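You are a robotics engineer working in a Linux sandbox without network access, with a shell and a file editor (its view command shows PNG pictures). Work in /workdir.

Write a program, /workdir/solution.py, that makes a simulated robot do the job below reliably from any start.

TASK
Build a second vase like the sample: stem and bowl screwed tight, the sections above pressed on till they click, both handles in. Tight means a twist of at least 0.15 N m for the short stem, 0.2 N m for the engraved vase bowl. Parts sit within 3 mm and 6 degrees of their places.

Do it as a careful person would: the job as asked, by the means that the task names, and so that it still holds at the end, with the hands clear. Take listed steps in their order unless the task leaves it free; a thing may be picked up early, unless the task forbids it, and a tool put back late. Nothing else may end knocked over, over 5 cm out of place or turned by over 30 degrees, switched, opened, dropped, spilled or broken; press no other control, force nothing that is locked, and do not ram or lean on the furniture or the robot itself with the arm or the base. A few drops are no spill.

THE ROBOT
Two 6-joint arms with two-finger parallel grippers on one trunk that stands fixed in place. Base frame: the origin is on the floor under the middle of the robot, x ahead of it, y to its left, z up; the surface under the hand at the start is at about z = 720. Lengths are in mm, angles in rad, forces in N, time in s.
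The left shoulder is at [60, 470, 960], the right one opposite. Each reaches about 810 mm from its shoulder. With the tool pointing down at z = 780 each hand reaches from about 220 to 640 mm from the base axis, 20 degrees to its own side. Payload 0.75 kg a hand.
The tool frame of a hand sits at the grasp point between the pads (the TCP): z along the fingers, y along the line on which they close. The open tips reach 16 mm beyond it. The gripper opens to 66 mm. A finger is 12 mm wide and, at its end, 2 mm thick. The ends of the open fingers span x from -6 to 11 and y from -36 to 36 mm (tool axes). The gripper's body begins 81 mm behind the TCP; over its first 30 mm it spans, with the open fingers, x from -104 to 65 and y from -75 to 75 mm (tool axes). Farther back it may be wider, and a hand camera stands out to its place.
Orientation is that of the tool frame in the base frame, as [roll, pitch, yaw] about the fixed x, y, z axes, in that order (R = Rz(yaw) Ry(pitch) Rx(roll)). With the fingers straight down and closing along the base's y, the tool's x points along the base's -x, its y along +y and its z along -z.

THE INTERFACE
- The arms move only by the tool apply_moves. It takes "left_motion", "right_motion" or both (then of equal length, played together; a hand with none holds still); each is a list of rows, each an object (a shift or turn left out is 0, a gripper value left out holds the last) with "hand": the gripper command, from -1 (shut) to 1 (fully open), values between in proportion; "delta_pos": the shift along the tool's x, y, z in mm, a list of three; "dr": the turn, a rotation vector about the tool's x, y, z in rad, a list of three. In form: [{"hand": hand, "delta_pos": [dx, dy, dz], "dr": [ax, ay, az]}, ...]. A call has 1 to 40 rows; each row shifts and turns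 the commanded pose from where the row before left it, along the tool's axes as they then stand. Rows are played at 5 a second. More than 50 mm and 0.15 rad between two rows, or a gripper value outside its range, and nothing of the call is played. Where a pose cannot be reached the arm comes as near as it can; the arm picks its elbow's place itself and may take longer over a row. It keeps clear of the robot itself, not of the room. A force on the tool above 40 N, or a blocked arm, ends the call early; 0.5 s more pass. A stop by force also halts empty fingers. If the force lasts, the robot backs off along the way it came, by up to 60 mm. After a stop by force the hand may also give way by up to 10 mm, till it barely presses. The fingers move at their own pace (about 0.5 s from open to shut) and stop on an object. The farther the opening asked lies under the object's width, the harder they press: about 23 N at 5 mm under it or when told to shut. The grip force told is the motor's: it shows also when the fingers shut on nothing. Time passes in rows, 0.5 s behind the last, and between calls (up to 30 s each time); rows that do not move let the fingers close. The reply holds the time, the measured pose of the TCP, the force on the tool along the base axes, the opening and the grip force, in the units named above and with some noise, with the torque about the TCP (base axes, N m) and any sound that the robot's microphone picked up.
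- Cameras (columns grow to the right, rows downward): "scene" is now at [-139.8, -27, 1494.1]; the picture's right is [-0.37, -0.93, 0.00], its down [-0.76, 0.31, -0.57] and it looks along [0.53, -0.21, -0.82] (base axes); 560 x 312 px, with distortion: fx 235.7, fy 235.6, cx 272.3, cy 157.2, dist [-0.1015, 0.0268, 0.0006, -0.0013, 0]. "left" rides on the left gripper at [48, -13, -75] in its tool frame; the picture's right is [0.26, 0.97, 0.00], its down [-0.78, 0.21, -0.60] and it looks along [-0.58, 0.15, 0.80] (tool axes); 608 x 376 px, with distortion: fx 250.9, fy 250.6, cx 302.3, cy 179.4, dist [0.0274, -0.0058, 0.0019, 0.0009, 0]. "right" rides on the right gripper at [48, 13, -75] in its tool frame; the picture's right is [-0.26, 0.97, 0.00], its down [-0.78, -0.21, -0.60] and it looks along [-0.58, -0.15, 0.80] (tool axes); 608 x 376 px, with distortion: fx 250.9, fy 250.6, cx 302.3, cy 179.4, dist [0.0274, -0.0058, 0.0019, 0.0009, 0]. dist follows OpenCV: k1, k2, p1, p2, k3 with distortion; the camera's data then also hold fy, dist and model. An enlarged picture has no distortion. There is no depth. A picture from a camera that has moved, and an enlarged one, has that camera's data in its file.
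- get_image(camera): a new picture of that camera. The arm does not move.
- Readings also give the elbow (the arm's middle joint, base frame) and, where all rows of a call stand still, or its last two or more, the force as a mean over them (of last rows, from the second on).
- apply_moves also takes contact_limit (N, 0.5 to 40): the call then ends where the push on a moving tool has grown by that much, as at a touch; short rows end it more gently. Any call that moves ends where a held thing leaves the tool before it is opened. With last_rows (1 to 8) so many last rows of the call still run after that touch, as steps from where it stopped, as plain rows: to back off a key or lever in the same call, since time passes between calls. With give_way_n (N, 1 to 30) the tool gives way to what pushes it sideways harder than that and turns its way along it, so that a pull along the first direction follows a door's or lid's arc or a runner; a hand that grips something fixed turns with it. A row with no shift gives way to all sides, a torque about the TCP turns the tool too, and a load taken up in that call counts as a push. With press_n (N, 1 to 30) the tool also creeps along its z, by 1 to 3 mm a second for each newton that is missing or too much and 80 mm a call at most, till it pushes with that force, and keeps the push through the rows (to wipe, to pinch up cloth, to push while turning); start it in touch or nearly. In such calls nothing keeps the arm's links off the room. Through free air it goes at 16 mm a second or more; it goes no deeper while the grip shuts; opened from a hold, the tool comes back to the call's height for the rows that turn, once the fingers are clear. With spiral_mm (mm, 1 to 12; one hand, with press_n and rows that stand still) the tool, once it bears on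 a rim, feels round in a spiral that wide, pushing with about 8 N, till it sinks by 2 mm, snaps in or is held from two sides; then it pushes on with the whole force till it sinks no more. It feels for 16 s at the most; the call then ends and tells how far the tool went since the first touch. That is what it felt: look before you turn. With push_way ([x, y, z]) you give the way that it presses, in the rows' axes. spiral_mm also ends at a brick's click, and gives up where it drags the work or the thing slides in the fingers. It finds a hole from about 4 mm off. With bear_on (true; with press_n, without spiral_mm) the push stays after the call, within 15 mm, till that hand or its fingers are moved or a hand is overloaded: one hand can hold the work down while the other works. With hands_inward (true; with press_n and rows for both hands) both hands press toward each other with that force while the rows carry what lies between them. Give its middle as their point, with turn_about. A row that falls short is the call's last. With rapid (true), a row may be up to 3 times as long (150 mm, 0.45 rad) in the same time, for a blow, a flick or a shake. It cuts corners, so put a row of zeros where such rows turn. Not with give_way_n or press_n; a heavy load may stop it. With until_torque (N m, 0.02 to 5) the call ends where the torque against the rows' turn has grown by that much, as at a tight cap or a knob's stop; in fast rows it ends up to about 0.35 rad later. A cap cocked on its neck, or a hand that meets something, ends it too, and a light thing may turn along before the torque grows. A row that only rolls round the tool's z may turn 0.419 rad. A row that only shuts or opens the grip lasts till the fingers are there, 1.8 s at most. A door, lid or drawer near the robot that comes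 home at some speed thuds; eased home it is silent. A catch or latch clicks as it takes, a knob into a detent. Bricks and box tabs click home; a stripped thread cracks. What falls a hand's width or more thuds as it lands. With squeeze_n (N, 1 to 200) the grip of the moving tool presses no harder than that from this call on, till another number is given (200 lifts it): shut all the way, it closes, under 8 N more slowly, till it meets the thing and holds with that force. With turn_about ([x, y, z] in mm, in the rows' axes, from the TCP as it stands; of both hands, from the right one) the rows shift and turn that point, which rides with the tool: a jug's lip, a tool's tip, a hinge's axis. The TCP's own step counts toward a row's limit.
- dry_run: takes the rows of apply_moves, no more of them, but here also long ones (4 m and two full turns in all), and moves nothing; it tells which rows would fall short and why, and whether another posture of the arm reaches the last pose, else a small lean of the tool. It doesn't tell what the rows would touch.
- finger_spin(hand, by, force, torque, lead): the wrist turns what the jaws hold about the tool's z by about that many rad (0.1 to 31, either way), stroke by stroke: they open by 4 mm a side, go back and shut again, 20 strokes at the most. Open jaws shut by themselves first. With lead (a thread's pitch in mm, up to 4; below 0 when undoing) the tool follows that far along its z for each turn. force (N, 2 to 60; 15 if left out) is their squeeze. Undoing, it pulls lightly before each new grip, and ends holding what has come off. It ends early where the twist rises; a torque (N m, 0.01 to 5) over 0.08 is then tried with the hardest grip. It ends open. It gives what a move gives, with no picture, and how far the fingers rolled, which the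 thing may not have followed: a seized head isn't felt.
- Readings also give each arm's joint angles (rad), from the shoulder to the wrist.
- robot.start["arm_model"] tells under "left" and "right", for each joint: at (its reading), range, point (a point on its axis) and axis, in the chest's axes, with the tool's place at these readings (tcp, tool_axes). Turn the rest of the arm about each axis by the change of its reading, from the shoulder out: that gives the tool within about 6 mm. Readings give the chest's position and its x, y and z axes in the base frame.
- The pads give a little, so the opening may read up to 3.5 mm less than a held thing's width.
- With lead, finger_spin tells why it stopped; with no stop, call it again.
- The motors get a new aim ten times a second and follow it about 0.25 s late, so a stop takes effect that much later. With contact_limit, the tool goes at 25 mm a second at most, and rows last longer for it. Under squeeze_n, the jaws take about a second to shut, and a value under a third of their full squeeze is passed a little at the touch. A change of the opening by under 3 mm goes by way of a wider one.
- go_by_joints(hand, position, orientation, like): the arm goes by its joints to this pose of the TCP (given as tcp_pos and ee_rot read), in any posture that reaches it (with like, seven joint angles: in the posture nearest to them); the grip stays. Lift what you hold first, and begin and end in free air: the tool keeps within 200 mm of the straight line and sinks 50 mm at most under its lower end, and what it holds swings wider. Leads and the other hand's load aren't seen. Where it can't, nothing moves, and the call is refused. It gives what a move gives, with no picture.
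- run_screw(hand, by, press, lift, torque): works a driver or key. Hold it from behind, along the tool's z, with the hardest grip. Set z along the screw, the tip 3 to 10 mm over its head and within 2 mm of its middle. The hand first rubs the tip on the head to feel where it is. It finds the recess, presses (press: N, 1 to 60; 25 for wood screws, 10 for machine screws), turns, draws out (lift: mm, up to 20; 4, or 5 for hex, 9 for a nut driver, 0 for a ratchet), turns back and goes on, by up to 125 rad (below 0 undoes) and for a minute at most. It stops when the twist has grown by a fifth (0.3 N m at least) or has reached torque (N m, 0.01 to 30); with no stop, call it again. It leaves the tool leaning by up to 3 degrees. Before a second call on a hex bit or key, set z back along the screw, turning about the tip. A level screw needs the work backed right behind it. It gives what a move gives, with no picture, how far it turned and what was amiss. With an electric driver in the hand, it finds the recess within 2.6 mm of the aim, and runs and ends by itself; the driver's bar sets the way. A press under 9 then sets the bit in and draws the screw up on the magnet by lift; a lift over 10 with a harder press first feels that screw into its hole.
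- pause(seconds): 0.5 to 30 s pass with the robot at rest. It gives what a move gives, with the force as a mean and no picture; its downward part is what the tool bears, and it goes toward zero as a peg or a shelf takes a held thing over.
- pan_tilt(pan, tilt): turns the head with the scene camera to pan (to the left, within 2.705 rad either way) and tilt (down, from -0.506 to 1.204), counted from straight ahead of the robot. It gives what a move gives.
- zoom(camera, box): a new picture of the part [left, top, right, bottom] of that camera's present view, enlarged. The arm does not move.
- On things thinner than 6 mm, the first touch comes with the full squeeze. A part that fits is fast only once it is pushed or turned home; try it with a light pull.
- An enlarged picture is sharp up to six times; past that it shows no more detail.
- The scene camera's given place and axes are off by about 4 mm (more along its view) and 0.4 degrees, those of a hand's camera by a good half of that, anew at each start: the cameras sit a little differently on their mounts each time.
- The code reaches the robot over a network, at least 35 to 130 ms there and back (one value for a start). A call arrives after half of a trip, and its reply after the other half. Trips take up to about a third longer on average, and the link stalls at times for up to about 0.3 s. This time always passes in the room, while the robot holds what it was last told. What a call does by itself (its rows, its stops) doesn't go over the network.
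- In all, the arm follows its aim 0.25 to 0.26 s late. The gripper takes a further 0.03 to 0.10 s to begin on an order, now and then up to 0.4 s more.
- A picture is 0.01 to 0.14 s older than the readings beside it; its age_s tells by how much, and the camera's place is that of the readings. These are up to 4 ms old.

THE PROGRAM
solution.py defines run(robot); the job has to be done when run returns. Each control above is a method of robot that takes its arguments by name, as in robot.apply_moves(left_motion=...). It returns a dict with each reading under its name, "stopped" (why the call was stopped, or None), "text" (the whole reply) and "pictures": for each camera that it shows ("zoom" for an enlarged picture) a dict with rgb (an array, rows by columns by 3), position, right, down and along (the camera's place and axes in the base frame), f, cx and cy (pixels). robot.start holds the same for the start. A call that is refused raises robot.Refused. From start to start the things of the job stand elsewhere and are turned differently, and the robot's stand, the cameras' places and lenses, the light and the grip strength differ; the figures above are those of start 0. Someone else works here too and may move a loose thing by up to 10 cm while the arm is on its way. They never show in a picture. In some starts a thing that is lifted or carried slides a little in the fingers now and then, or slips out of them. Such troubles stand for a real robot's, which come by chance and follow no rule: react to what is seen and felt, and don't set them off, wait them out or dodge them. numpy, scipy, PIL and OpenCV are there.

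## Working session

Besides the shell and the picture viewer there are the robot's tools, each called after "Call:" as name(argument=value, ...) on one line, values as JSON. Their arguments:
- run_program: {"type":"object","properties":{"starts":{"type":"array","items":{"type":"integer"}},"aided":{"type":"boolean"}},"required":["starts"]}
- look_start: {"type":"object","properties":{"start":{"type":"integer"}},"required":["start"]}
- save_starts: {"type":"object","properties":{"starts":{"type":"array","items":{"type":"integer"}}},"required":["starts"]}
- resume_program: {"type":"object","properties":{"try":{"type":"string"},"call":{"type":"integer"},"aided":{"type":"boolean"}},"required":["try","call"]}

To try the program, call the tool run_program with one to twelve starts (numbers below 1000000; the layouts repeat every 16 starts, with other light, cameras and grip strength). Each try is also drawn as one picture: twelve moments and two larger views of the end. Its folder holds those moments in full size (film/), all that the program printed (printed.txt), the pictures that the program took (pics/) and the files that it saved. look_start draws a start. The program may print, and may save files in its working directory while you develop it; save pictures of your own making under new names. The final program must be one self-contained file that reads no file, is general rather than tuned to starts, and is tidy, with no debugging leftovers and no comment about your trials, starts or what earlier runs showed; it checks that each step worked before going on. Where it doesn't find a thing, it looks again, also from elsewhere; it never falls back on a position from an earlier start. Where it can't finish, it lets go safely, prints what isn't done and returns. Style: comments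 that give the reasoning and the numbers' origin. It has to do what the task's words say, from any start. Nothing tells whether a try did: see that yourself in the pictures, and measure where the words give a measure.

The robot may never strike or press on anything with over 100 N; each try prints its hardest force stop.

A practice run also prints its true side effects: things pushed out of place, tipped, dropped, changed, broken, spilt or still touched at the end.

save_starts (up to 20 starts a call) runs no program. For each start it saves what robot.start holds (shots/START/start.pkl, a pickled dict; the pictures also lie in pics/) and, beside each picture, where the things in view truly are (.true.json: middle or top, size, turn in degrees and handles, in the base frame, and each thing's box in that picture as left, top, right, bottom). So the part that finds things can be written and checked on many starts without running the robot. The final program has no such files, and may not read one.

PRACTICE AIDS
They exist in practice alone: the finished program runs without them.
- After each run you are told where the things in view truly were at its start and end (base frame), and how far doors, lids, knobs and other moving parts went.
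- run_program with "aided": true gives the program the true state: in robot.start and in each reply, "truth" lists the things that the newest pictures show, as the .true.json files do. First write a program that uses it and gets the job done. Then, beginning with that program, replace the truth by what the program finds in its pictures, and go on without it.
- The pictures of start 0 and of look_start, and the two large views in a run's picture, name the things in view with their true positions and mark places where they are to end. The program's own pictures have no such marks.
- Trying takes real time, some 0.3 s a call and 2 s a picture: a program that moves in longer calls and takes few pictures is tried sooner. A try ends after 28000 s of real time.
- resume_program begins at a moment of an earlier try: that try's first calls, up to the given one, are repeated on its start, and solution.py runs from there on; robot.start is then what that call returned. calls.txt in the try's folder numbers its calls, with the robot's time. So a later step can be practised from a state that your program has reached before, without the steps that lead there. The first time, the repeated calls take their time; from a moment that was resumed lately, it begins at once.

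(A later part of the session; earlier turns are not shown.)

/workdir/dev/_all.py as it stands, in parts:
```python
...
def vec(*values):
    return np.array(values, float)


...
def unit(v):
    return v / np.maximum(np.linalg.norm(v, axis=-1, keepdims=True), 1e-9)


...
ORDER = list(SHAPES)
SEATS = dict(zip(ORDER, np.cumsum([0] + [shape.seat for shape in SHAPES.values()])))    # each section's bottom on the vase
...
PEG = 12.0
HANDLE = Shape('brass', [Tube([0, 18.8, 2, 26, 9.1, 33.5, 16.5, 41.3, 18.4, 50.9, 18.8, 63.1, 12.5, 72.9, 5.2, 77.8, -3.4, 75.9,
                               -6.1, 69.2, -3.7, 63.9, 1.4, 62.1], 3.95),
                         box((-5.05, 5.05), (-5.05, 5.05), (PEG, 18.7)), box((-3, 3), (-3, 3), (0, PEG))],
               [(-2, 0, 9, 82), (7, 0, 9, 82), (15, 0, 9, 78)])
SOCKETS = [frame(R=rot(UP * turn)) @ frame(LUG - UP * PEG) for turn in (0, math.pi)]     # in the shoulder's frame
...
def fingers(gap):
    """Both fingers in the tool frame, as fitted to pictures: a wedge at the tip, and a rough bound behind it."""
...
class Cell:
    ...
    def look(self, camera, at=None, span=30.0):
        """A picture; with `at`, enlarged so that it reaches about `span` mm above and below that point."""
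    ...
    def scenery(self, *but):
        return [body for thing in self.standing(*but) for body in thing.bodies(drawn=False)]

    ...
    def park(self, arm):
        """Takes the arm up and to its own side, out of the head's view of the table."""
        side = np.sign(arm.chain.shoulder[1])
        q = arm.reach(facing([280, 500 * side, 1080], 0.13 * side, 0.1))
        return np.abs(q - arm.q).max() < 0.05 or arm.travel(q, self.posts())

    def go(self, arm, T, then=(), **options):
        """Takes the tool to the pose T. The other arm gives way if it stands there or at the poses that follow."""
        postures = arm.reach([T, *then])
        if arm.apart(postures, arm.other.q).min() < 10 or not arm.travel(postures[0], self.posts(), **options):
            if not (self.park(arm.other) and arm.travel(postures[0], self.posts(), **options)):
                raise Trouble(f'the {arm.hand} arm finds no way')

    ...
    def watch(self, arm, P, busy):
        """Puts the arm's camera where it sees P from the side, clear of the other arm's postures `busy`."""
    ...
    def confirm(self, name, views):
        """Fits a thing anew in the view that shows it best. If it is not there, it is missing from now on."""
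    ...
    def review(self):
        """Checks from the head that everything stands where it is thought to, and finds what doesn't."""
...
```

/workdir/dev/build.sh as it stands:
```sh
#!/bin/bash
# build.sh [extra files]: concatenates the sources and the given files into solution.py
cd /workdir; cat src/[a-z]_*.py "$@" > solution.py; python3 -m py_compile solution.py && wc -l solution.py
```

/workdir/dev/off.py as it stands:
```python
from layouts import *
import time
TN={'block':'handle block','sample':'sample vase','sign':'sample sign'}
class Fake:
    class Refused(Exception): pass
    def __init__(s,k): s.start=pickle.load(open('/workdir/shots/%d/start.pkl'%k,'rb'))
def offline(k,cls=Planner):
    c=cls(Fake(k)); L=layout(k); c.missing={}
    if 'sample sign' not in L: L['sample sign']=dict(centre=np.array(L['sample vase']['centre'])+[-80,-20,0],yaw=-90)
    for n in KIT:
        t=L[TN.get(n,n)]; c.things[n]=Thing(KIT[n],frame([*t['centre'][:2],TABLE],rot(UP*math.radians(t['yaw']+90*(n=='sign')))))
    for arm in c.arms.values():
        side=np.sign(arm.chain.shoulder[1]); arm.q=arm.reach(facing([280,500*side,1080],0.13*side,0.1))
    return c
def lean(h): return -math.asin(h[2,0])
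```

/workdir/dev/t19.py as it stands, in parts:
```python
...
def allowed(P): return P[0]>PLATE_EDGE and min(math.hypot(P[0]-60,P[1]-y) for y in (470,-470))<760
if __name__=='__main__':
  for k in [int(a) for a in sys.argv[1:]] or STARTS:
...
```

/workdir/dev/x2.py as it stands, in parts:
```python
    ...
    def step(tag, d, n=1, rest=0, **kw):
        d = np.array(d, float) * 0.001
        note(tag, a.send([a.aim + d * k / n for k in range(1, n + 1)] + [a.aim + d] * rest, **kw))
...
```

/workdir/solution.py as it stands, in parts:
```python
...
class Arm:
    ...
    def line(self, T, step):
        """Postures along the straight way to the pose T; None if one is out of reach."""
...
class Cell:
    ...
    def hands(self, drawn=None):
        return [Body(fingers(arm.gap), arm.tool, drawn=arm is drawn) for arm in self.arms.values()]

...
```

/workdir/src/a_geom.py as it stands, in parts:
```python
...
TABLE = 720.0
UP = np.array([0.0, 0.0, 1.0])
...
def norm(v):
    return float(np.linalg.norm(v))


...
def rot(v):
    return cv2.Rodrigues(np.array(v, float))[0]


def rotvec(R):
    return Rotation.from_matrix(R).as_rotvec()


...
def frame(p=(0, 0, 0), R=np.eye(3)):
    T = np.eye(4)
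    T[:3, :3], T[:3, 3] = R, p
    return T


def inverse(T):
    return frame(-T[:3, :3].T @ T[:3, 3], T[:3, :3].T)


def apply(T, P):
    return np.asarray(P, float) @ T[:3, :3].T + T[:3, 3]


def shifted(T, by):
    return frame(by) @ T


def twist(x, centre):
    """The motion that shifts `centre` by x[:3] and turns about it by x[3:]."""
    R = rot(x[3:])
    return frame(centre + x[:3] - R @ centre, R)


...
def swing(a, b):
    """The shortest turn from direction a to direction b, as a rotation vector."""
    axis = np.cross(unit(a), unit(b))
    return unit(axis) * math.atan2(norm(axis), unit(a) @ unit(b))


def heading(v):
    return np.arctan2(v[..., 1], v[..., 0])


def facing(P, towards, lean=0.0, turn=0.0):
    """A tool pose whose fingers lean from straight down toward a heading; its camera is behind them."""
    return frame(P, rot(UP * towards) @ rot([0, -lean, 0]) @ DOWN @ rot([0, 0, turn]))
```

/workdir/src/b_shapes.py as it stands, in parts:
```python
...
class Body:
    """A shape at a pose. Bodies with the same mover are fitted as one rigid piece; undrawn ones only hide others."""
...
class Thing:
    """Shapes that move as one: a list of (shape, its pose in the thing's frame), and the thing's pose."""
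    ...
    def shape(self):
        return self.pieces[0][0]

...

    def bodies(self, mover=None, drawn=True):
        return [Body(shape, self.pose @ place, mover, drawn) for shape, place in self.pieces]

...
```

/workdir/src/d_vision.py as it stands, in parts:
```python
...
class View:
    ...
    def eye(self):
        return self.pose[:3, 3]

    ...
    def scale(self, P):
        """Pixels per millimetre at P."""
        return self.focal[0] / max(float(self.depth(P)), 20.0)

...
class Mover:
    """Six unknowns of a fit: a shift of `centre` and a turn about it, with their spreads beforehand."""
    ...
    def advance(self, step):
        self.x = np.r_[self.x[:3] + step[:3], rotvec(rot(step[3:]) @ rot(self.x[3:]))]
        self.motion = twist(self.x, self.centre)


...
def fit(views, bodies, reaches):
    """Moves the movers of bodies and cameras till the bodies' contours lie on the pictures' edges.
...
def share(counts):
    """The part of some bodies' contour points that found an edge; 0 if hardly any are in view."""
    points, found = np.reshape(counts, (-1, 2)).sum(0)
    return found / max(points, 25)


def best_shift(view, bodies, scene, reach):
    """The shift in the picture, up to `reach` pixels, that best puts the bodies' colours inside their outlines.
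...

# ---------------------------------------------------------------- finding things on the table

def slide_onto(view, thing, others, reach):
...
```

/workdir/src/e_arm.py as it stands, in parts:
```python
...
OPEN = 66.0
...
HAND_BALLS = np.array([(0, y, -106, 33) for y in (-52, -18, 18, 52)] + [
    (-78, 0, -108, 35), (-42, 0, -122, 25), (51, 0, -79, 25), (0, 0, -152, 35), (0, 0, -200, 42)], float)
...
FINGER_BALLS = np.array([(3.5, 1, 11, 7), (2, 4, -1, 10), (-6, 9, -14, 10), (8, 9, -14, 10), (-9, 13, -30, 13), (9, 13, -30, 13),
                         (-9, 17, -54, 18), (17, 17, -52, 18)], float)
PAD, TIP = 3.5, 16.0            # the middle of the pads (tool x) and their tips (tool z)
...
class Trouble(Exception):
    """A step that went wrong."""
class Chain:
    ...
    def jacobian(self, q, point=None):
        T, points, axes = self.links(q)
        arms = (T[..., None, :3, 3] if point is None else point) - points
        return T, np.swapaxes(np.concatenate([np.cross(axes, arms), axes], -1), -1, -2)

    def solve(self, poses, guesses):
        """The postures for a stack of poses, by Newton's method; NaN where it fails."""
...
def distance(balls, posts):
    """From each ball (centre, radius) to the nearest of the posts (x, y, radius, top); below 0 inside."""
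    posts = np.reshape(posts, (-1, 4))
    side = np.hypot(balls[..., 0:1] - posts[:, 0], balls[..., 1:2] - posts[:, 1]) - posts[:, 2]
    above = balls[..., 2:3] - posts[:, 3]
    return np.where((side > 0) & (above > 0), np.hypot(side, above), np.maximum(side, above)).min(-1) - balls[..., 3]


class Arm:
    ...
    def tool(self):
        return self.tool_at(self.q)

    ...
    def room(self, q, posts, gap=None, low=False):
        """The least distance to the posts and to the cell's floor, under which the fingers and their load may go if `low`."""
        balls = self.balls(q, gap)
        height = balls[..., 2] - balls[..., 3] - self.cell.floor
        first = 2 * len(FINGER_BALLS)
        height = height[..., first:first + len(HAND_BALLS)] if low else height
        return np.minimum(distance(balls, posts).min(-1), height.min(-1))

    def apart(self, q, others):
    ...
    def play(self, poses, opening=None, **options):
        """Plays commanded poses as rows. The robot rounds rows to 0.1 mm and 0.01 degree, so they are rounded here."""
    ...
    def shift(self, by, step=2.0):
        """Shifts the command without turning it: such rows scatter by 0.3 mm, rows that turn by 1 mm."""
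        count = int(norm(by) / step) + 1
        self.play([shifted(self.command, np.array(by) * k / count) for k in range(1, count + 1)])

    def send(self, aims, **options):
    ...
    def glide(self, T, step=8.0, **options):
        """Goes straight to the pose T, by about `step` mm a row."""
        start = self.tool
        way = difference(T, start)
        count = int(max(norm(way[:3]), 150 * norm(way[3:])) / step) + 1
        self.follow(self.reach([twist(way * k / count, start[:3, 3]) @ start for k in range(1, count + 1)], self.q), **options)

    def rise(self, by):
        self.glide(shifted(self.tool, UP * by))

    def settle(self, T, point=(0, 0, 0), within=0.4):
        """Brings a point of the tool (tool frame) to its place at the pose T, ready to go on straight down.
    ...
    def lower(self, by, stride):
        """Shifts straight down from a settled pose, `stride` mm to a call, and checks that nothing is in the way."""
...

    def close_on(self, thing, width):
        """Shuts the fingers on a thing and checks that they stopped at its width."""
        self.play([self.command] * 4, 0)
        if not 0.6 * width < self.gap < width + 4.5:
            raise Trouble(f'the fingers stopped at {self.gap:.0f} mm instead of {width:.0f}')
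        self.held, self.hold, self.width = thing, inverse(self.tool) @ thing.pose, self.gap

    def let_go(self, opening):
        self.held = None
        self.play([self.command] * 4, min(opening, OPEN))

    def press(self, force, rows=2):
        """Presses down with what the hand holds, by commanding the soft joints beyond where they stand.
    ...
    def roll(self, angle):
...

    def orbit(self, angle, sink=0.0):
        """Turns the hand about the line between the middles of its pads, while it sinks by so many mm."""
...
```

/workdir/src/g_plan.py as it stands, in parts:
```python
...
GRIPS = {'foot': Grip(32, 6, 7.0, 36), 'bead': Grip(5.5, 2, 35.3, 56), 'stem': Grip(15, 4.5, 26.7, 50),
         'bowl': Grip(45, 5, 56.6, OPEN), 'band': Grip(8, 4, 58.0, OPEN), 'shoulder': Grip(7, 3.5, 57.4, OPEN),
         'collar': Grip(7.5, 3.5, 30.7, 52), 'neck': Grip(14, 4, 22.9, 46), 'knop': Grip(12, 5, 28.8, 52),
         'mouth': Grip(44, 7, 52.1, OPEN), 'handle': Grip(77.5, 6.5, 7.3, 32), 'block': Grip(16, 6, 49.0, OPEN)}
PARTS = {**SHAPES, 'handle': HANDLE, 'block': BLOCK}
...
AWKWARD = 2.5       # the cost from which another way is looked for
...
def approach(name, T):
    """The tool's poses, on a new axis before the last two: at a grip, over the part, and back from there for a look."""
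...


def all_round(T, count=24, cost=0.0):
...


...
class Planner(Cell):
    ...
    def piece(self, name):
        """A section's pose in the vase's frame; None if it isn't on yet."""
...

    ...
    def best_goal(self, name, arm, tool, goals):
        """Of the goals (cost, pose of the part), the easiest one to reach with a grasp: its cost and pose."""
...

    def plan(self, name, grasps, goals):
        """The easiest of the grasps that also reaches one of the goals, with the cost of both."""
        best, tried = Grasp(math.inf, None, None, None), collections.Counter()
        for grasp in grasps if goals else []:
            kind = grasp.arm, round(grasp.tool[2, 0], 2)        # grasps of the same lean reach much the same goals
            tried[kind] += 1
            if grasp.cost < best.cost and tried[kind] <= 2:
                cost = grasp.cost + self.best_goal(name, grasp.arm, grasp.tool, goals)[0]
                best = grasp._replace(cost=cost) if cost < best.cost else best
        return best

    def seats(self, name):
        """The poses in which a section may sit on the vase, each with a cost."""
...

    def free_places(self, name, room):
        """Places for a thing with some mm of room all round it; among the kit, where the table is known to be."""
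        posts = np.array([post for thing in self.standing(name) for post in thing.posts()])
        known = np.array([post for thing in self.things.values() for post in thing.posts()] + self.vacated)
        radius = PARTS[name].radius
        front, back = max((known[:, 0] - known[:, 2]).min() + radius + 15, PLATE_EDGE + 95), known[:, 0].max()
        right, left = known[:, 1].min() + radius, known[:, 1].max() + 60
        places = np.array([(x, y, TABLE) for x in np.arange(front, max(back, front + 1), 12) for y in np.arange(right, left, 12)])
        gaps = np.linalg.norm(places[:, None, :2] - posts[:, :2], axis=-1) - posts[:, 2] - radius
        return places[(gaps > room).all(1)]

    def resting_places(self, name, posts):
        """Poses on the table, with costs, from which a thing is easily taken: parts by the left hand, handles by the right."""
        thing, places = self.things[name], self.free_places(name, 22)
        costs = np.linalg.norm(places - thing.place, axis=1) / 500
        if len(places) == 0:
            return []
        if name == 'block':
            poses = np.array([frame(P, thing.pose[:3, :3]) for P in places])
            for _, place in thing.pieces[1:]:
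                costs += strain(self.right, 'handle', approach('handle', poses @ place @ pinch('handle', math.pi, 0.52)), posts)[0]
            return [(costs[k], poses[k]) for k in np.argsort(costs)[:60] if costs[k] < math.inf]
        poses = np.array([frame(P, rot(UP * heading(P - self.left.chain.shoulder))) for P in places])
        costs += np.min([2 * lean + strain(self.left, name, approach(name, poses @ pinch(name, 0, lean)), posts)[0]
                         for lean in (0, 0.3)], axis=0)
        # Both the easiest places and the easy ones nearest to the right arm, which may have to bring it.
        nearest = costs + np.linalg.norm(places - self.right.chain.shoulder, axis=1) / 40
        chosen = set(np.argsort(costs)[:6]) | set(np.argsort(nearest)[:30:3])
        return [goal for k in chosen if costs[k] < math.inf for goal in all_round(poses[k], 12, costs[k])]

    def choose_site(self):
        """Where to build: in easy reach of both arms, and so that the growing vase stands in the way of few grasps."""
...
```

```bash
cd /workdir; python3 - <<'E'
p='src/e_arm.py'; s=open(p).read()
s=s.replace('''        """The least distance to the posts and to the cell's floor, under which the fingers and their load may go if `low`."""
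        balls = self.balls(q, gap)
        height = balls[..., 2] - balls[..., 3] - self.cell.floor
        first = 2 * len(FINGER_BALLS)
        height = height[..., first:first + len(HAND_BALLS)] if low else height
        return np.minimum(distance(balls, posts).min(-1), height.min(-1))
''','''        """The least distance to the posts and to the cell's floor; if `low`, only the hand's body keeps off the table."""
        balls = self.balls(q, gap)
        bottoms, first = balls[..., 2] - balls[..., 3], 2 * len(FINGER_BALLS)
        height = bottoms[..., first:first + len(HAND_BALLS)] - TABLE - 6 if low else bottoms - self.cell.floor
        return np.minimum(distance(balls, posts).min(-1), height.min(-1))
''')
s=s.replace('''        """Shifts the command without turning it: such rows scatter by 0.3 mm, rows that turn by 1 mm."""
        count = int(norm(by) / step) + 1
        self.play([shifted(self.command, np.array(by) * k / count) for k in range(1, count + 1)])
''','''        """Shifts the tool without turning the command: such rows scatter by 0.3 mm, rows that turn by 1 mm."""
        joints = np.linalg.solve(self.chain.jacobian(self.q + self.offsets)[1], np.r_[by, 0, 0, 0])
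        by, count = self.chain.jacobian(self.q)[1][:3] @ joints, int(norm(by) / step) + 1
        self.play([shifted(self.command, by * k / count) for k in range(1, count + 1)])
''')
s=s.replace('''    def close_on(self, thing, width):''','''    def touch_down(self):
        """Shifts down till the hand lags 3 mm behind, which takes about 6 N: its load stands."""
        start = self.tool[2, 3]
        for k in range(1, 8):
            self.shift(-UP * 2.5)
            if 2.5 * k - (start - self.tool[2, 3]) > 3:
                return
        raise Trouble(f'the {self.hand} hand does not meet the table')

    def close_on(self, thing, width):''')
open(p,'w').write(s)

p='src/d_vision.py'; s=open(p).read()
s=s.replace('''# ---------------------------------------------------------------- finding things on the table
''','''def drift(view, bodies, scene, P, reach):
    """How far (mm, up to `reach`, across the view) some bodies near P show from where they are thought to be."""
    shift, score = best_shift(view, bodies, scene, reach * view.scale(P))
    return view.pose[:3, :2] @ shift / view.scale(P) * (score > 0.2)


# ---------------------------------------------------------------- finding things on the table
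''')
open(p,'w').write(s)

p='src/a_geom.py'; s=open(p).read()
s=s.replace('''def heading(v):''','''def upright(T, about):
    """The pose T, turned about a point so that its z is vertical."""
    return twist(np.r_[0, 0, 0, swing(T[:3, 2], UP)], about) @ T


def heading(v):''')
open(p,'w').write(s)

p='src/g_plan.py'; s=open(p).read()
s=s.replace('''    def plan(self, name, grasps, goals):''','''    def easiest(self, name, posts):
        """The cost of the easiest grasp on a part, as it stands among some posts."""
        return min((grasp.cost for grasp in self.grasps(name, self.things[name].pose, posts)), default=math.inf)

    def plan(self, name, grasps, goals):''')
s=s.replace('''    def free_places(self, name, room):
        """Places for a thing with some mm of room all round it; among the kit, where the table is known to be."""
        posts = np.array([post for thing in self.standing(name) for post in thing.posts()])
''','''    def free_places(self, name, room, reserved=()):
        """Places for a thing with some mm of room all round it; among the kit, where the table is known to be."""
        posts = np.array([post for thing in self.standing(name) for post in thing.posts()] + list(reserved))
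''')
s=s.replace('''    def resting_places(self, name, posts):
        """Poses on the table, with costs, from which a thing is easily taken: parts by the left hand, handles by the right."""
        thing, places = self.things[name], self.free_places(name, 22)
''','''    def resting_places(self, name, reserved=()):
        """Poses on the table, with costs, from which a thing is easily taken: parts by the left hand, handles by the right.

        reserved: posts that will be there later.
        """
        thing, places, posts = self.things[name], self.free_places(name, 22, reserved), self.posts(name) + list(reserved)
''')
open(p,'w').write(s)
E
cat > src/h_job.py <<'E'


# ---------------------------------------------------------------- the job

# A thread: its pitch, how far above the seat it catches, the fingertips' height on the part (just over a ledge that
# takes the push) and their gap there, the twist asked, and the push for the last stroke. Only the foot's friction on
# the table holds against the twist, with about 0.016 N m for each newton of push.
Thread = collections.namedtuple('Thread', 'pitch catch tips gap twist push')
THREADS = {'stem': Thread(1.25, 3.9, 23.0, 23.0, 0.15, 19), 'bowl': Thread(1.5, 4.6, 51.2, 52.0, 0.2, 26)}
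STROKE = 5.4        # rad; the wrist rolls 3.05 either way


class Job(Planner):
    """The steps of the job. Each can be begun again after a trouble."""

    def __init__(self, robot):
        super().__init__(robot)
        self.block_home = None      # where the handles' block stood, if it had to be moved

    # -- taking things and standing them down

    def holder(self, name):
        return next((arm for arm in self.arms.values() if name in self.things and arm.held is self.things[name]), None)

    def take(self, name, grasp, piece=None):
        """Looks at a thing from just above, grips it and lifts it. A handle is that `piece` of the block."""
        arm, source = grasp.arm, name if piece is None else 'block'
        thing, place = self.things[source], np.eye(4) if piece is None else piece[1]
        poses = approach(name, thing.pose @ place @ grasp.tool)
        self.go(arm, poses[2], poses[:2], opening=GRIPS[name].opening)
        middle = apply(thing.pose @ place, PARTS[name].middle)
        if not self.confirm(source, [self.look(arm.hand, middle, PARTS[name].bound + 14)]):
            raise Trouble(f'the {source} is not where it was')
        grip, over, _ = approach(name, thing.pose @ place @ grasp.tool)
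        arm.settle(over, (PAD, 0, TIP), 0.8)
        arm.lower(arm.tool[2, 3] - grip[2, 3], 12)
        if piece is None:
            self.vacated += thing.posts()
            arm.close_on(thing, GRIPS[name].gap)
        else:
            arm.close_on(Thing([(HANDLE, np.eye(4))], thing.pose @ place), GRIPS[name].gap)
            thing.pieces = [other for other in thing.pieces if other is not piece]
            self.things[name] = arm.held
            arm.rise(PEG + 6, 3)
        arm.rise(45)

    def regard(self, arm):
        """Finds anew how the load sits in the fingers, since it may have slid."""
        thing = arm.held
        view, mover = self.look(arm.hand, thing.middle, thing.shape.bound + 10), Mover(thing.middle, 3, 0.08)
        mover.advance(np.r_[drift(view, thing.bodies(), thing.bodies(), thing.middle, 6), 0, 0, 0])
        if share(fit([(view, None)], thing.bodies(mover), (4, 2.5, 1.5, 1))) > 0.5:
            arm.carry(mover.motion @ thing.pose)

    def release(self, arm):
        """Takes the load off the joints, opens the fingers and draws them back."""
        arm.press(0)
        arm.let_go(arm.gap + 20)
        arm.glide(arm.tool @ frame([0, 0, -52]))

    def put(self, name, goals):
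        """Stands what a hand holds on the table, at the easiest of the goals."""
        arm, thing = self.holder(name), self.things[name]
        cost, goal = self.best_goal(name, arm, inverse(arm.hold), goals) if goals else (math.inf, None)
        if cost == math.inf:
            raise Trouble(f'there is no place for the {name}')
        T = goal @ inverse(arm.hold)
        self.go(arm, shifted(T, UP * 45), [T])
        self.regard(arm)
        arm.glide(shifted(goal @ inverse(arm.hold), UP * 3), 6)
        arm.touch_down()
        self.release(arm)
        thing.stand(TABLE)

    def move(self, name, goals):
        """Moves a thing to one of the goals. False if neither arm can."""
        grasp = self.plan(name, self.grasps(name, self.things[name].pose, self.posts(name)), goals)
        if grasp.arm is not None:
            self.take(name, grasp)
            self.put(name, goals)
        return grasp.arm is not None

    def make_room(self, name):
        """Sets aside the neighbour that keeps the fingers off a part."""
        thing = self.things[name]
        loose = [other for other in ORDER[1:] if other in self.things and other != name]
        for other in sorted(loose, key=lambda other: norm(self.things[other].place - thing.place))[:3]:
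            if self.easiest(name, self.posts(name, other)) < math.inf \
                    and self.move(other, self.resting_places(other, [(*thing.place[:2], 75, TABLE + 50)])):
                return
        raise Trouble(f'no hand gets at the {name}')

    def prepare(self):
        """Brings the foot to the building site, and sets aside what the growing vase would hide from the hands."""
        site = self.choose_site()
        if norm(site - self.vase.place) > 10 and not self.move('foot', all_round(frame(site))):
            raise Trouble('the foot cannot be moved')
        for count, name in enumerate(ORDER[2:], 2):
            posts, tower = self.posts(*ORDER[:count + 1]), self.tower(self.vase.place, name)
            if self.easiest(name, posts + tower) > self.easiest(name, posts) + 1.5:
                self.move(name, self.resting_places(name, tower))

    def fetch(self, name):
        """Takes a section so that it can be put on the vase; by way of a resting place if it would be awkward."""
        for relay in (True, False):
            if self.easiest(name, self.posts(name)) == math.inf:
                self.make_room(name)
            grasps = self.grasps(name, self.things[name].pose, self.posts(name))
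            grasp = self.plan(name, grasps, self.seats(name))
            if grasp.cost < AWKWARD or not (relay and self.move(name, self.resting_places(name))):
                break
        if grasp.arm is None:
            raise Trouble(f'no hand can bring the {name}')
        self.take(name, grasp)

    # -- putting parts on the vase

    def observe(self, arm, joint, first=False):
        """Fits the vase and the part at a joint to pictures from the working hand and, from the side, the other one.

        The part is the hand's load, or else the top section. Both come out as the working hand sees them, so the
        error of its readings drops out. `joint` is a point on the vase. Returns the part's pose.
        """
        vase, P = self.vase, apply(self.vase.pose, joint)
        own, side = self.look(arm.hand, P + 12 * UP, 46), self.look(arm.other.hand, P + 15 * UP, 55)
        axis = apply(vase.pose, UP * joint[2])
        vase.pose = upright(vase.pose, axis)
        load = [] if arm.held is None else arm.held.bodies()
        hand, others = [Body(fingers(arm.gap), arm.tool)] + load, self.scenery('foot')
        side.pose = shifted(side.pose, -drift(side, hand if first else hand + vase.bodies(), hand + vase.bodies() + others, P, 14))
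        for view, reach in ((side, 10), (own, 7), (side, 4)) * first:
            vase.pose = shifted(vase.pose, drift(view, vase.bodies(), vase.bodies() + hand + others, P, reach))
        below = Mover(axis, 3 if first or not load else 0.7, (0.008, 0.008, 0.1 if first else 0.02))
        bodies = vase.bodies(below)
        part = load[0] if load else max(bodies, key=lambda body: body.pose[2, 3])
        part.mover = Mover(apply(arm.tool, [PAD, 0, 10]), 2, 0.04) if load else Mover(part.pose[:3, 3], 3, (0.01, 0.01, 0.1))
        scene = bodies + hand + others
        counts = fit([(own, None), (side, Mover(P, 3, 0.008))], scene, (3.5, 2.5, 1.5, 1, 0.7, 0.5))
        if min(share(counts[:len(bodies)]), share(counts[scene.index(part)])) < 0.5:
            raise Trouble('the pictures do not show the vase and its part where they should be')
        vase.pose = below.motion @ vase.pose
        if load:
            arm.carry(part.mover.motion @ part.pose)
        return part.mover.motion @ part.pose

    def come_over(self, arm, T, then, joint):
        """Takes the hand to the pose T near the vase, and the other one to where it sees a joint and is not in the way."""
        self.go(arm, T, then)
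        if not self.watch(arm.other, apply(self.vase.pose, joint) + 15 * UP, arm.reach([T, *then])):
            raise Trouble(f'the {arm.other.hand} camera gets no view of the vase')

    def insert(self, arm, goal, depth, rest, outward=0.0):
        """Lowers the hand's load to `rest` mm over its goal (a pose on the vase). It engages from `depth` mm up."""
        joint = goal[:3, 3] + UP * depth / 2

        def over(height, out=0.0):
            return self.vase.pose @ goal @ frame([out, 0, height]) @ inverse(arm.hold)

        def error():
            return apply(inverse(self.vase.pose @ goal), arm.held.place)

        self.come_over(arm, over(depth + 22, outward), [over(depth + 12), over(0)], joint)
        self.regard(arm)
        arm.glide(over(depth + 12), 6)
        self.observe(arm, joint, first=True)
        for _ in range(4):
            arm.settle(over(depth + 2.5), arm.hold[:3, 3], 0.35)
            self.observe(arm, joint)
            if norm(error()[:2]) < 0.5 and error()[2] > depth + 0.5:        # the fits have 0.45 to 0.8 mm of play a side
                self.heard = ''
                return arm.lower(error()[2] - rest, 6)
        raise Trouble('the part does not come to rest over its place')

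    def attach(self, arm, name, goal, highest):
        """Checks that the load has come down on its goal, and leaves it there as a piece of the vase."""
        found = inverse(self.vase.pose @ goal) @ self.observe(arm, goal[:3, 3]) @ np.eye(4)
        found = inverse(self.vase.pose @ goal) @ arm.held.pose
        if found[2, 3] > highest or norm(swing(found[:3, 2], UP)) > 0.1:
            raise Trouble(f'the {name} stands {found[2, 3]:.1f} mm over its seat')
        turn = heading(found[:3, 0]) * (name != 'handle')
        self.vase.pieces.append((self.things.pop(name).shape, goal @ frame(UP * found[2, 3] * (name in THREADS), rot(UP * turn))))
        self.release(arm)

    def add(self, name):
        """Puts a section on the vase: the bead lies loose, threads are set on their first turn, the rest is clicked home."""
        if self.piece(name) is not None:
            return
        if self.holder(name) is None:
            self.fetch(name)
        arm = self.holder(name)
        goal = inverse(self.vase.pose) @ self.best_goal(name, arm, inverse(arm.hold), self.seats(name))[1]
        depth = max(place[2, 3] + shape.height for shape, place in self.vase.pieces) - SEATS[name]
        if name == 'bead' or name in THREADS:
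            rest = THREADS[name].catch if name in THREADS else 0.0
            self.insert(arm, goal, depth, rest - 0.5)
            return self.attach(arm, name, goal, rest + 1.5)
        self.insert(arm, goal, depth, 1.5)
        for force in range(6, 24, 3):       # they snap in at 9 to 12 N; one step more closes the joint
            clicked = 'snap' in self.heard
            arm.press(force)
            if clicked:
                break
        self.attach(arm, name, goal, 2.0 if 'snap' in self.heard else 0.4)

    def grip_top(self, name, tips, gap, roll):
        """Grips the top section from above with the left hand, the wrist rolled to an angle. Returns the section's pose."""
        arm, joint, pose = self.left, UP * SEATS[name], self.vase.pose @ self.piece(name)

        def over(height, turn=roll):
            P = apply(pose, UP * (tips + height))
            return facing(P, heading(P - arm.chain.shoulder), 0, turn) @ frame([-PAD, 0, -TIP])

        first = norm(arm.tool[:3, 3] - over(10)[:3, 3]) > 15
        if first:
            arm.let_go(gap + 20)
            self.come_over(arm, over(30), [over(0, roll * part) for part in (1, 0.5, 0, -0.5, -1)], joint)
            arm.glide(over(16))
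        else:
            arm.roll(roll - rotvec(over(0, 0)[:3, :3].T @ arm.tool[:3, :3])[2])
        pose = self.observe(arm, joint, first)
        arm.settle(over(8), (PAD, 0, TIP), 0.6)
        arm.lower(arm.tool[2, 3] - over(0)[2, 3], 8)
        height = apply(inverse(self.vase.pose), pose[:3, 3])[2] - SEATS[name]
        self.vase.pose = shifted(self.vase.pose, pose[:3, 3] - apply(self.vase.pose, joint + UP * height))
        arm.close_on(self.vase, gap)
        return height

    def leave_top(self, level):
        """Lets go of the vase, which stands on the table at a level, and lifts the fingers off the top section's grip."""
        self.left.press(0)
        self.left.let_go(self.left.gap + 20)
        self.vase.stand(level)
        self.left.rise(10)

    def screw(self, name):
        """Screws a section down, stroke by stroke, till the wrist feels the twist that the task asks."""
        arm, thread, idle = self.left, THREADS[name], []
        for stroke in range(9):
            height = self.grip_top(name, thread.tips, thread.gap, -STROKE / 2)
            level, last, twists = self.vase.place[2], stroke >= 3, []        # both threads run for just over three turns
            # The wrist's own friction and the running thread show in the reading too.
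            enough = 1.15 * thread.twist + np.clip(np.median(idle or [0.1]), 0.06, 0.14)
            arm.press(thread.push if last else 12, 4)
            count = 6 if last else 3
            while len(twists) < count and not (len(twists) > 1 and last and min(twists[-2:]) > enough - 0.02
                                               and np.mean(twists[-2:]) > enough):
                arm.orbit(STROKE / count, thread.pitch * STROKE / count / (2 * math.pi))
                twists.append(arm.torque[2])
            idle += twists * (not last)
            tight = last and np.mean(twists[-2:]) > enough
            self.leave_top(level)
            height = np.clip(height, 0, thread.catch) - thread.pitch * STROKE / (2 * math.pi)
            self.piece(name)[2, 3] = SEATS[name] + (0 if tight else max(height, 0))
            if tight and height < 1.0:
                return arm.rise(30)
        raise Trouble(f'the {name} does not get tight')

    def turn_vase(self, angle):
        """Turns the vase by its mouth; clockwise, so that the foot's friction tightens the threads."""
        grip = GRIPS['mouth']
        self.grip_top('mouth', grip.height - grip.depth, grip.gap, -angle / 2)
        level = self.vase.place[2]
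        self.left.orbit(angle)
        self.leave_top(level)
        self.left.rise(20)

    def add_handle(self, count):
        """Stands a handle in a free socket, which is first turned toward the right arm."""
        placed = [place for shape, place in self.vase.pieces if shape is HANDLE]
        if len(placed) == count:
            return
        arm = self.right
        sockets = [self.piece('shoulder') @ socket for socket in SOCKETS]
        sockets = [socket for socket in sockets if all(norm((socket - place)[:3, 3]) > 20 for place in placed)]

        def to_turn(socket):
            angle = heading((self.vase.pose @ socket)[:3, 0]) - heading(arm.chain.shoulder - self.vase.place)
            return (angle + 0.3) % (2 * math.pi) - 0.3

        socket = min(sockets, key=to_turn)
        if to_turn(socket) > 0.3:
            self.turn_vase(min(to_turn(socket), STROKE))
        if self.holder('handle') is None:
            self.fetch_handle()
        self.insert(arm, socket, PEG, 0.3, outward=45)
        self.attach(arm, 'handle', socket, 2.0)

    def fetch_handle(self):
        """Draws the handle that is easiest to get at from the block, which is moved first if the hand has no room."""
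        for may_move in (True, False):
            block = self.things['block']
            choices = [(grasp, piece) for piece in block.pieces[1:] for grasp in self.grasps(
                'handle', block.pose @ piece[1],
                self.posts('block') + Thing([other for other in block.pieces if other is not piece], block.pose).posts())[:1]]
            if choices:
                return self.take('handle', *min(choices, key=lambda choice: choice[0].cost))
            self.block_home = block.pose if self.block_home is None else self.block_home
            if not (may_move and self.move('block', self.resting_places('block'))):
                break
        raise Trouble('the hand gets at no handle')

    def return_block(self):
        home = self.block_home
        if home is not None:
            goals = [(math.hypot(x, y) / 5, shifted(home, [x, y, 0])) for x in range(-16, 17, 8) for y in range(-16, 17, 8)]
            if not self.move('block', goals):
                raise Trouble('the block cannot be put back')
            self.block_home = None

    def inspect(self):
        """With the hands clear, checks from the head that every piece of the vase shows in its place."""
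        for arm in self.arms.values():
            self.park(arm)
        vase = self.vase
        view = self.look('scene', vase.place + UP * 145, 150)
        if not self.confirm('foot', [view]):
            raise Trouble('the vase is not where it was built')

    # -- troubles

    def recover(self):
        """Frees the hands from what they were at, and looks at the whole table again."""
        for arm in self.arms.values():
            standing = arm.held is not None and arm.held.place[2] < TABLE + 6
            if standing or arm.held is None and arm.gap < OPEN - 2:
                thing = arm.held
                arm.let_go(arm.gap + 20)
                if standing:
                    thing.stand(TABLE)
            if arm.room(arm.q, self.posts()) < 20:
                arm.glide(arm.tool @ frame([0, 0, -55]) if arm.held is None else shifted(arm.tool, UP * 30))
        self.review()

    def persist(self, step, *arguments):
        """Does a step; after a trouble it looks again and tries anew, each time a little differently."""
        for attempt in range(6):
            self.whim = 0.3 * max(attempt - 1, 0)
            try:
                if attempt:
                    self.recover()
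                return step(*arguments)
            except (Trouble, self.robot.Refused) as trouble:
                print(f'Trouble: {trouble}')
        raise Trouble('it fails again and again')

    def give_up(self):
        """Stands down what the hands still hold and takes them out of the way."""
        for name in list(self.things):
            with contextlib.suppress(Trouble, self.robot.Refused):
                if self.holder(name) is not None:
                    self.put(name, self.resting_places(name))
        for arm in self.arms.values():
            with contextlib.suppress(Trouble, self.robot.Refused):
                self.park(arm)

    def steps(self):
        steps = [('find the kit', self.survey), ('prepare the site', self.prepare)]
        for name in ORDER[1:]:
            steps += [(f'put on the {name}', self.add, name)] + [(f'screw the {name} tight', self.screw, name)] * (name in THREADS)
        return steps + [('put in the first handle', self.add_handle, 1), ('put in the second handle', self.add_handle, 2),
                        ('put the block back', self.return_block), ('check the vase', self.inspect)]


def run(robot):
    job = Job(robot)
    steps = job.steps()
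    for k, (_, *step) in enumerate(steps):
        try:
            job.persist(*step)
        except Trouble:
            job.give_up()
            print('Not done: ' + '; '.join(what for what, *_ in steps[k:]))
            return
    print('The vase is built.')
E
python3 - <<'E'
p='/workdir/src/h_job.py'; s=open(p).read()
s=s.replace("""        found = inverse(self.vase.pose @ goal) @ self.observe(arm, goal[:3, 3]) @ np.eye(4)
""","""        self.observe(arm, goal[:3, 3])
""")
open(p,'w').write(s)
p='/workdir/src/e_arm.py'; s=open(p).read()
s=s.replace("""    def rise(self, by):
        self.glide(shifted(self.tool, UP * by))
""","""    def rise(self, by, step=8.0):
        self.glide(shifted(self.tool, UP * by), step)
""")
s=s.replace("""        self.held, self.hold, self.width = thing, inverse(self.tool) @ thing.pose, self.gap

""","""        self.held, self.width = thing, self.gap
        self.carry(thing.pose)

    def carry(self, pose):
        \"\"\"Notes the pose at which the load is now.\"\"\"
        self.held.pose, self.hold = pose, inverse(self.tool) @ pose

""")
open(p,'w').write(s)
p='/workdir/src/b_shapes.py'; s=open(p).read()
s=s.replace("""    def bodies(self, mover=None, drawn=True):""","""    def stand(self, level):
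        \"\"\"Notes that it has been let go of, and stands upright at that level.\"\"\"
        self.pose = frame([*self.place[:2], level], upright(self.pose, self.place)[:3, :3])

    def bodies(self, mover=None, drawn=True):""")
open(p,'w').write(s)
E
dev/build.sh
```

```text
1973 solution.py
```

```bash
cd /workdir; cat > dev/dry.py <<'E'
# dry.py K...: runs the whole job on a layout with an ideal robot and ideal eyes
import os
os.environ['OMP_NUM_THREADS']=os.environ['OPENBLAS_NUM_THREADS']='1'
from off import *
import traceback
class IArm(Arm):
    def play(s,poses,opening=None,**o):
        c=s.cell; c.rows+=len(poses); c.calls+=1
        for T in poses:
            s.command=T; q=s.chain.solve(T[None],[s.aim])[0]
            if np.isnan(q).any() or (q<s.chain.range[:,0]).any() or (q>s.chain.range[:,1]).any(): raise Trouble('short')
            s.aim=q
        s.q=s.aim.copy()
        if opening is not None: s.gap=opening
        if s.held is not None: s.held.pose=s.tool@s.hold
    def note_friction(s,*a): pass
    def close_on(s,thing,width): s.gap=s.width=width; s.held=thing; s.carry(thing.pose)
    def press(s,force,rows=2): s.cell.heard='snap'; s.torque=vec(0,0,0.02*force-0.1)
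    def touch_down(s): s.shift(-UP*3)
class IJob(Job):
    def survey(s):
        s.rows=s.calls=0; s.line=[]
        for a in s.arms.values(): a.__class__=IArm; a.friction=np.zeros((6,2)); a.aim=a.q.copy(); a.command=a.chain.pose(a.q)
    def look(s,*a): return None
    def confirm(s,*a): return True
    def regard(s,arm): pass
    def review(s):
        for a in s.arms.values(): s.park(a)
    def inspect(s): s.review()
    def observe(s,arm,joint,first=False):
        return arm.held.pose if arm.held is not None else max(s.vase.bodies(),key=lambda b:b.pose[2,3]).pose
    def take(s,name,g,piece=None):
        s.line.append('%s:%s%.2f/%.1f'%(name,g.arm.hand[0],lean(g.tool),g.cost) if g.cost>0.9 or g.arm is s.right or name=='foot' else name[:3]); Job.take(s,name,g,piece)
    def put(s,name,goals): Job.put(s,name,goals); s.line.append('>%s'%s.things[name].place[:2].round().astype(int))
    def watch(s,arm,P,busy):
        q=arm.q; ok=Job.watch(s,arm,P,busy); eye=apply(arm.tool,arm.mount[:3,3])
        if norm(q-arm.q)>0.02 and (norm(eye-P)>310 or unit(eye-P)[2]>0.35): s.line.append('(w%.0f,%.2f)'%(norm(eye-P),unit(eye-P)[2]))
        return ok
    def turn_vase(s,a): s.line.append('turn%.1f'%a); Job.turn_vase(s,a)
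def dry(k,jitter=None):
    c=offline(k,IJob); t=time.time()
    if jitter: jitter(c)
    for what,step,*args in c.steps():
        def logged(*a):
            try: return step(*a)
            except Trouble as e: c.line.append('!![%s: %s %s]'%(what,e,'<'.join(f.name for f in traceback.extract_tb(e.__traceback__)[::-1][:3]))); raise
        try:
            with contextlib.redirect_stdout(None): c.persist(logged,*args)
        except Trouble: c.line.append('FAILED'); break
    print(k,' '.join(c.line),'| %.0fs cpu, %d calls %d rows'%(time.time()-t,c.calls,c.rows),flush=True); return c
if __name__=='__main__':
    for k in map(int,sys.argv[1:]): dry(k)
E
cd dev; timeout 550 python3 dry.py 12 0 1
```

```text
12 foot:l-0.00/0.0 >[330  88] bea (w270,0.44) ste !![screw the stem tight: the stem does not get tight screw<logged] (w270,0.44) !![screw the stem tight: the stem does not get tight screw<logged] (w270,0.44) !![screw the stem tight: the stem does not get tight screw<logged] (w270,0.44) !![screw the stem tight: the stem does not get tight screw<logged] (w270,0.44) !![screw the stem tight: the stem does not get tight screw<logged] (w270,0.44) !![screw the stem tight: the stem does not get tight screw<logged] FAILED | 7s cpu, 790 calls 5072 rows
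0 foot:l0.30/0.6 >[393 128] bea (w240,0.44) stem:r0.60/1.8 (w240,0.44) (w270,0.44) !![screw the stem tight: the stem does not get tight screw<logged] (w270,0.44) !![screw the stem tight: the stem does not get tight screw<logged] (w270,0.44) !![screw the stem tight: the stem does not get tight screw<logged] (w270,0.44) !![screw the stem tight: the stem does not get tight screw<logged] (w270,0.44) !![screw the stem tight: the stem does not get tight screw<logged] (w270,0.44) !![screw the stem tight: the stem does not get tight screw<logged] FAILED | 9s cpu, 794 calls 5401 rows
1 foot:l0.60/1.8 >[390 128] nec >[490 228] bead:r0.60/4.4 >[375 -67] bea (w240,0.44) ste !![screw the stem tight: the stem does not get tight screw<logged] (w270,0.44) !![screw the stem tight: the stem does not get tight screw<logged] (w270,0.44) !![screw the stem tight: the stem does not get tight screw<logged] (w270,0.44) !![screw the stem tight: the stem does not get tight screw<logged] (w270,0.44) !![screw the stem tight: the stem does not get tight screw<logged] (w270,0.44) !![screw the stem tight: the stem does not get tight screw<logged] FAILED | 15s cpu, 818 calls 5538 rows
```

```bash
cd /workdir; python3 - <<'E'
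p='src/h_job.py'; s=open(p).read()
s=s.replace("arm.press(thread.push if last else 12, 4)","arm.press(thread.push + 3 * min(stroke - 3, 3) if last else 12, 4)")
open(p,'w').write(s)
E
sed -i 's/0.02\*force-0.1/0.08+0.3*(force>15)/' dev/dry.py; dev/build.sh dev/wrap.py dev/_state.py; cd dev; (timeout 550 python3 dry.py 0 1 2 3 4 5 6 7 > /tmp/d1.txt 2>&1 &  timeout 550 python3 dry.py 8 9 10 11 12 13 14 15 > /tmp/d2.txt 2>&1; wait); cat /tmp/d1.txt /tmp/d2.txt | sed 's/(w2[47]0,0.44)//g' | cut -c1-700
```

```text
2133 solution.py
0 foot:l0.30/0.6 >[393 128] bea  stem:r0.60/1.8   bowl:r0.60/1.5  ban mou >[569 220] shoulder:l0.45/1.5 collar:r0.72/1.8 nec knop:r0.72/2.3 mou handle:r0.52/0.6 turn3.1 block:r-0.00/1.9 >[ 465 -196] handle:r0.52/0.6 block:r-0.00/1.2 >[ 493 -246] | 22s cpu, 378 calls 3575 rows
1 foot:l0.60/1.8 >[390 128] nec >[490 228] bead:r0.60/4.4 >[375 -67] bea  ste bowl:r0.60/1.8  ban sho col nec knop:r0.72/2.4 mouth:l0.72/2.0 handle:r0.52/0.7 turn3.1 handle:r0.52/1.7 | 24s cpu, 359 calls 3280 rows
2 foot:l0.30/0.6 >[388 127] mou >[336 363] bead:r0.60/1.8 (w240,0.56) ste   bowl:r0.30/1.4 >[360  -9] bow band:l-0.20/1.2 shoulder:l-0.20/1.1 col nec kno mou handle:r0.52/0.4 turn3.1 handle:r0.52/0.4 | 22s cpu, 358 calls 3077 rows
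3 foot:l-0.00/0.0 >[347 146] ban >[464 119] bea  ste   bowl:r0.60/1.9  ban sho col nec knop:l0.45/1.5 mou handle:r0.52/0.4 turn3.1 handle:r0.42/0.4 | 20s cpu, 343 calls 2764 rows
4 foot:r0.45/1.0 >[375  92] nec >[355 300] bead:r0.45/1.4 (w240,0.56) ste   bowl:r0.45/0.9  ban shoulder:l0.45/1.5 col nec knop:r0.60/1.8 mou handle:r0.52/0.7 turn3.1 handle:r0.42/0.9 | 14s cpu, 348 calls 3002 rows
5 foot:l-0.00/0.0 >[287  50] bead:r0.15/0.6  ste  bow ban sho col nec kno mou handle:r0.52/0.5 turn3.1 handle:r0.42/1.7 | 18s cpu, 326 calls 2678 rows
6 foot:r0.15/0.3 >[305  68] nec >[425  48] mou >[293 208] bead:r-0.20/1.2 (w240,0.56) ste  bowl:r0.15/0.3   band:r0.15/0.4 sho collar:r0.30/0.7 nec knop:r0.60/1.9 mou handle:r0.52/0.7 turn3.1 handle:r0.52/0.8 | 14s cpu, 366 calls 3517 rows
7 foot:l-0.00/0.0 >[345  74] knop:l0.15/1.4 >[341 201] bea (w240,0.56) ste  bow ban sho col nec kno mou handle:r0.52/0.5 turn3.1 handle:r0.42/0.6 | 13s cpu, 338 calls 2590 rows
8 foot:l-0.00/0.0 >[352 110] kno >[478 141] bea  ste   bow  ban sho col nec kno mou handle:r0.52/0.6 turn3.1 handle:r0.52/0.6 | 19s cpu, 341 calls 2560 rows
9 foot:l0.45/1.4 >[368 180] collar:l-0.00/1.4 >[471  91] bea ste bowl:r0.72/3.8 >[364 -16] bow ban sho col nec kno mou handle:r0.52/0.6 !![put in the first handle: the right arm cannot reach its place reach<go<come_over] !![put in the first handle: the right arm cannot reach its place reach<go<come_over] !![put in the first handle: the right arm cannot reach its place reach<go<come_over] !![put in the first handle: the right arm cannot reach its place reach<go<come_over] !![put in the first handle: the right arm cannot reach its place reach<go<come_over] !![put in the first handle: the right arm cannot reach its place reach<go<come_over] FAILED | 21s cpu, 308 calls 2315 rows
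10 foot:l-0.00/0.0 >[401 122] col >[377 249] bead:l-0.40/1.4  ste  bow ban sho col neck:l-0.20/1.0 kno mou handle:r0.52/0.7 turn3.1 handle:r0.52/0.8 | 24s cpu, 341 calls 2745 rows
11 foot:l0.15/0.3 >[387 106] ban >[504 127] bead:r0.15/1.5 >[433  -5] bea  ste   bow ban sho col nec knop:r0.60/2.2 mouth:l0.45/1.7 block:r-0.00/1.7 !![put in the first handle: the right arm finds no way go<take<take] block:r-0.00/1.7 !![put in the first handle: the right arm finds no way go<take<take] block:r-0.00/2.0 !![put in the first handle: the right arm finds no way go<take<take] block:r-0.00/2.3 !![put in the first handle: the right arm finds no way go<take<take] block:r-0.00/2.4 !![put in the first handle: the right arm finds no way go<take<take] block:r-0.00/2.5 !![put in the first handle: the right arm finds no way go<take<take] FAILED | 56s cpu, 306 calls 2529 rows
12 foot:l-0.00/0.0 >[330  88] bea  ste bow ban sho col nec kno mou handle:r0.52/0.5 turn3.1 handle:r0.42/0.6 | 11s cpu, 324 calls 2404 rows
13 foot:l0.15/0.3 >[401 140] col >[389  15] nec >[377 264] bea ste bowl:l0.60/1.8 ban sho col nec kno mou handle:r0.52/0.8 turn3.1 handle:r0.52/0.8 | 15s cpu, 358 calls 3172 rows
14 foot:l0.30/1.4 >[281  82] shoulder:l-0.00/1.7 >[281 306] bead:l-0.40/2.0 (w270,0.56) ste  bow ban sho col nec knop:r-0.40/3.1 >[425  41] kno mou handle:r0.52/0.7 turn3.1 handle:r0.42/1.6 | 16s cpu, 354 calls 2808 rows
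15 foot:l-0.00/0.0 >[413 120] ban >[281 141] bea  ste bow ban sho collar:l-0.40/1.8 nec kno mou handle:r0.52/0.7 turn3.1 handle:r0.52/0.8 | 24s cpu, 343 calls 2896 rows
```

Call:
run_program(starts=[12], aided=true)

```text
start 12: the program ran to its end; ended at 494 s after 303 calls; force stops 0; side effects: none; picture: runs/027_start12/film.png
truly, at the start (base frame, mm): vase foot middle [374.0, 132.0, 741.0], turned 11.0 degrees; black foot bead middle [288.0, 150.0, 725.0], turned 17.0 degrees; scroll handle middle [358.0, -103.0, 773.0], turned -107.0 degrees; scroll handle middle [304.0, -86.0, 773.0], turned -107.0 degrees; short stem middle [445.0, 243.0, 740.0], turned 109.0 degrees; engraved vase bowl middle [510.0, 185.0, 748.0], turned 2.0 degrees; copper band middle [306.0, 284.0, 731.0], turned -141.0 degrees; lugged shoulder middle [460.0, 442.0, 745.0], turned -176.0 degrees; copper collar middle [536.0, 301.0, 730.0], turned -131.0 degrees; black neck middle [325.0, 466.0, 741.0], turned -164.0 degrees; round knop middle [436.0, 354.0, 734.0], turned 30.0 degrees; fluted mouth middle [309.0, 371.0, 743.0], turned -94.0 degrees; handle block middle [333.0, -88.0, 732.0], turned -17.0 degrees; sample vase middle [505.0, -115.0, 864.0], turned -90.0 degrees; sample sign middle [425.0, -135.0, 733.0], turned -90.0 degrees; spanner middle [620.0, 300.0, 725.0], turned -85.0 degrees
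truly, at the end (base frame, mm): vase foot middle [326.0, 89.0, 741.0], turned -53.0 degrees; black foot bead middle [326.0, 89.0, 747.0], turned -52.0 degrees; scroll handle middle [358.0, -103.0, 773.0], turned -107.0 degrees; scroll handle middle [304.0, -86.0, 773.0], turned -107.0 degrees; short stem middle [326.0, 89.0, 772.0], turned -6.0 degrees; engraved vase bowl middle [510.0, 185.0, 748.0], turned 2.0 degrees; copper band middle [306.0, 284.0, 731.0], turned -141.0 degrees; lugged shoulder middle [460.0, 442.0, 745.0], turned -176.0 degrees; copper collar middle [536.0, 301.0, 730.0], turned -131.0 degrees; black neck middle [325.0, 466.0, 741.0], turned -164.0 degrees; round knop middle [436.0, 354.0, 734.0], turned 30.0 degrees; fluted mouth middle [309.0, 371.0, 743.0], turned -94.0 degrees; handle block middle [333.0, -88.0, 732.0], turned -17.0 degrees; sample sign middle [425.0, -135.0, 733.0], turned -90.0 degrees; sample vase middle [505.0, -115.0, 864.0], turned -90.0 degrees; spanner middle [620.0, 300.0, 725.0], turned -85.0 degrees
52 prepare () Trouble: something is in the way of the left hand
87 add ('bead',) Trouble: the bead is not where it was
stopped
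 303  494 END real 578 cpu 54
```

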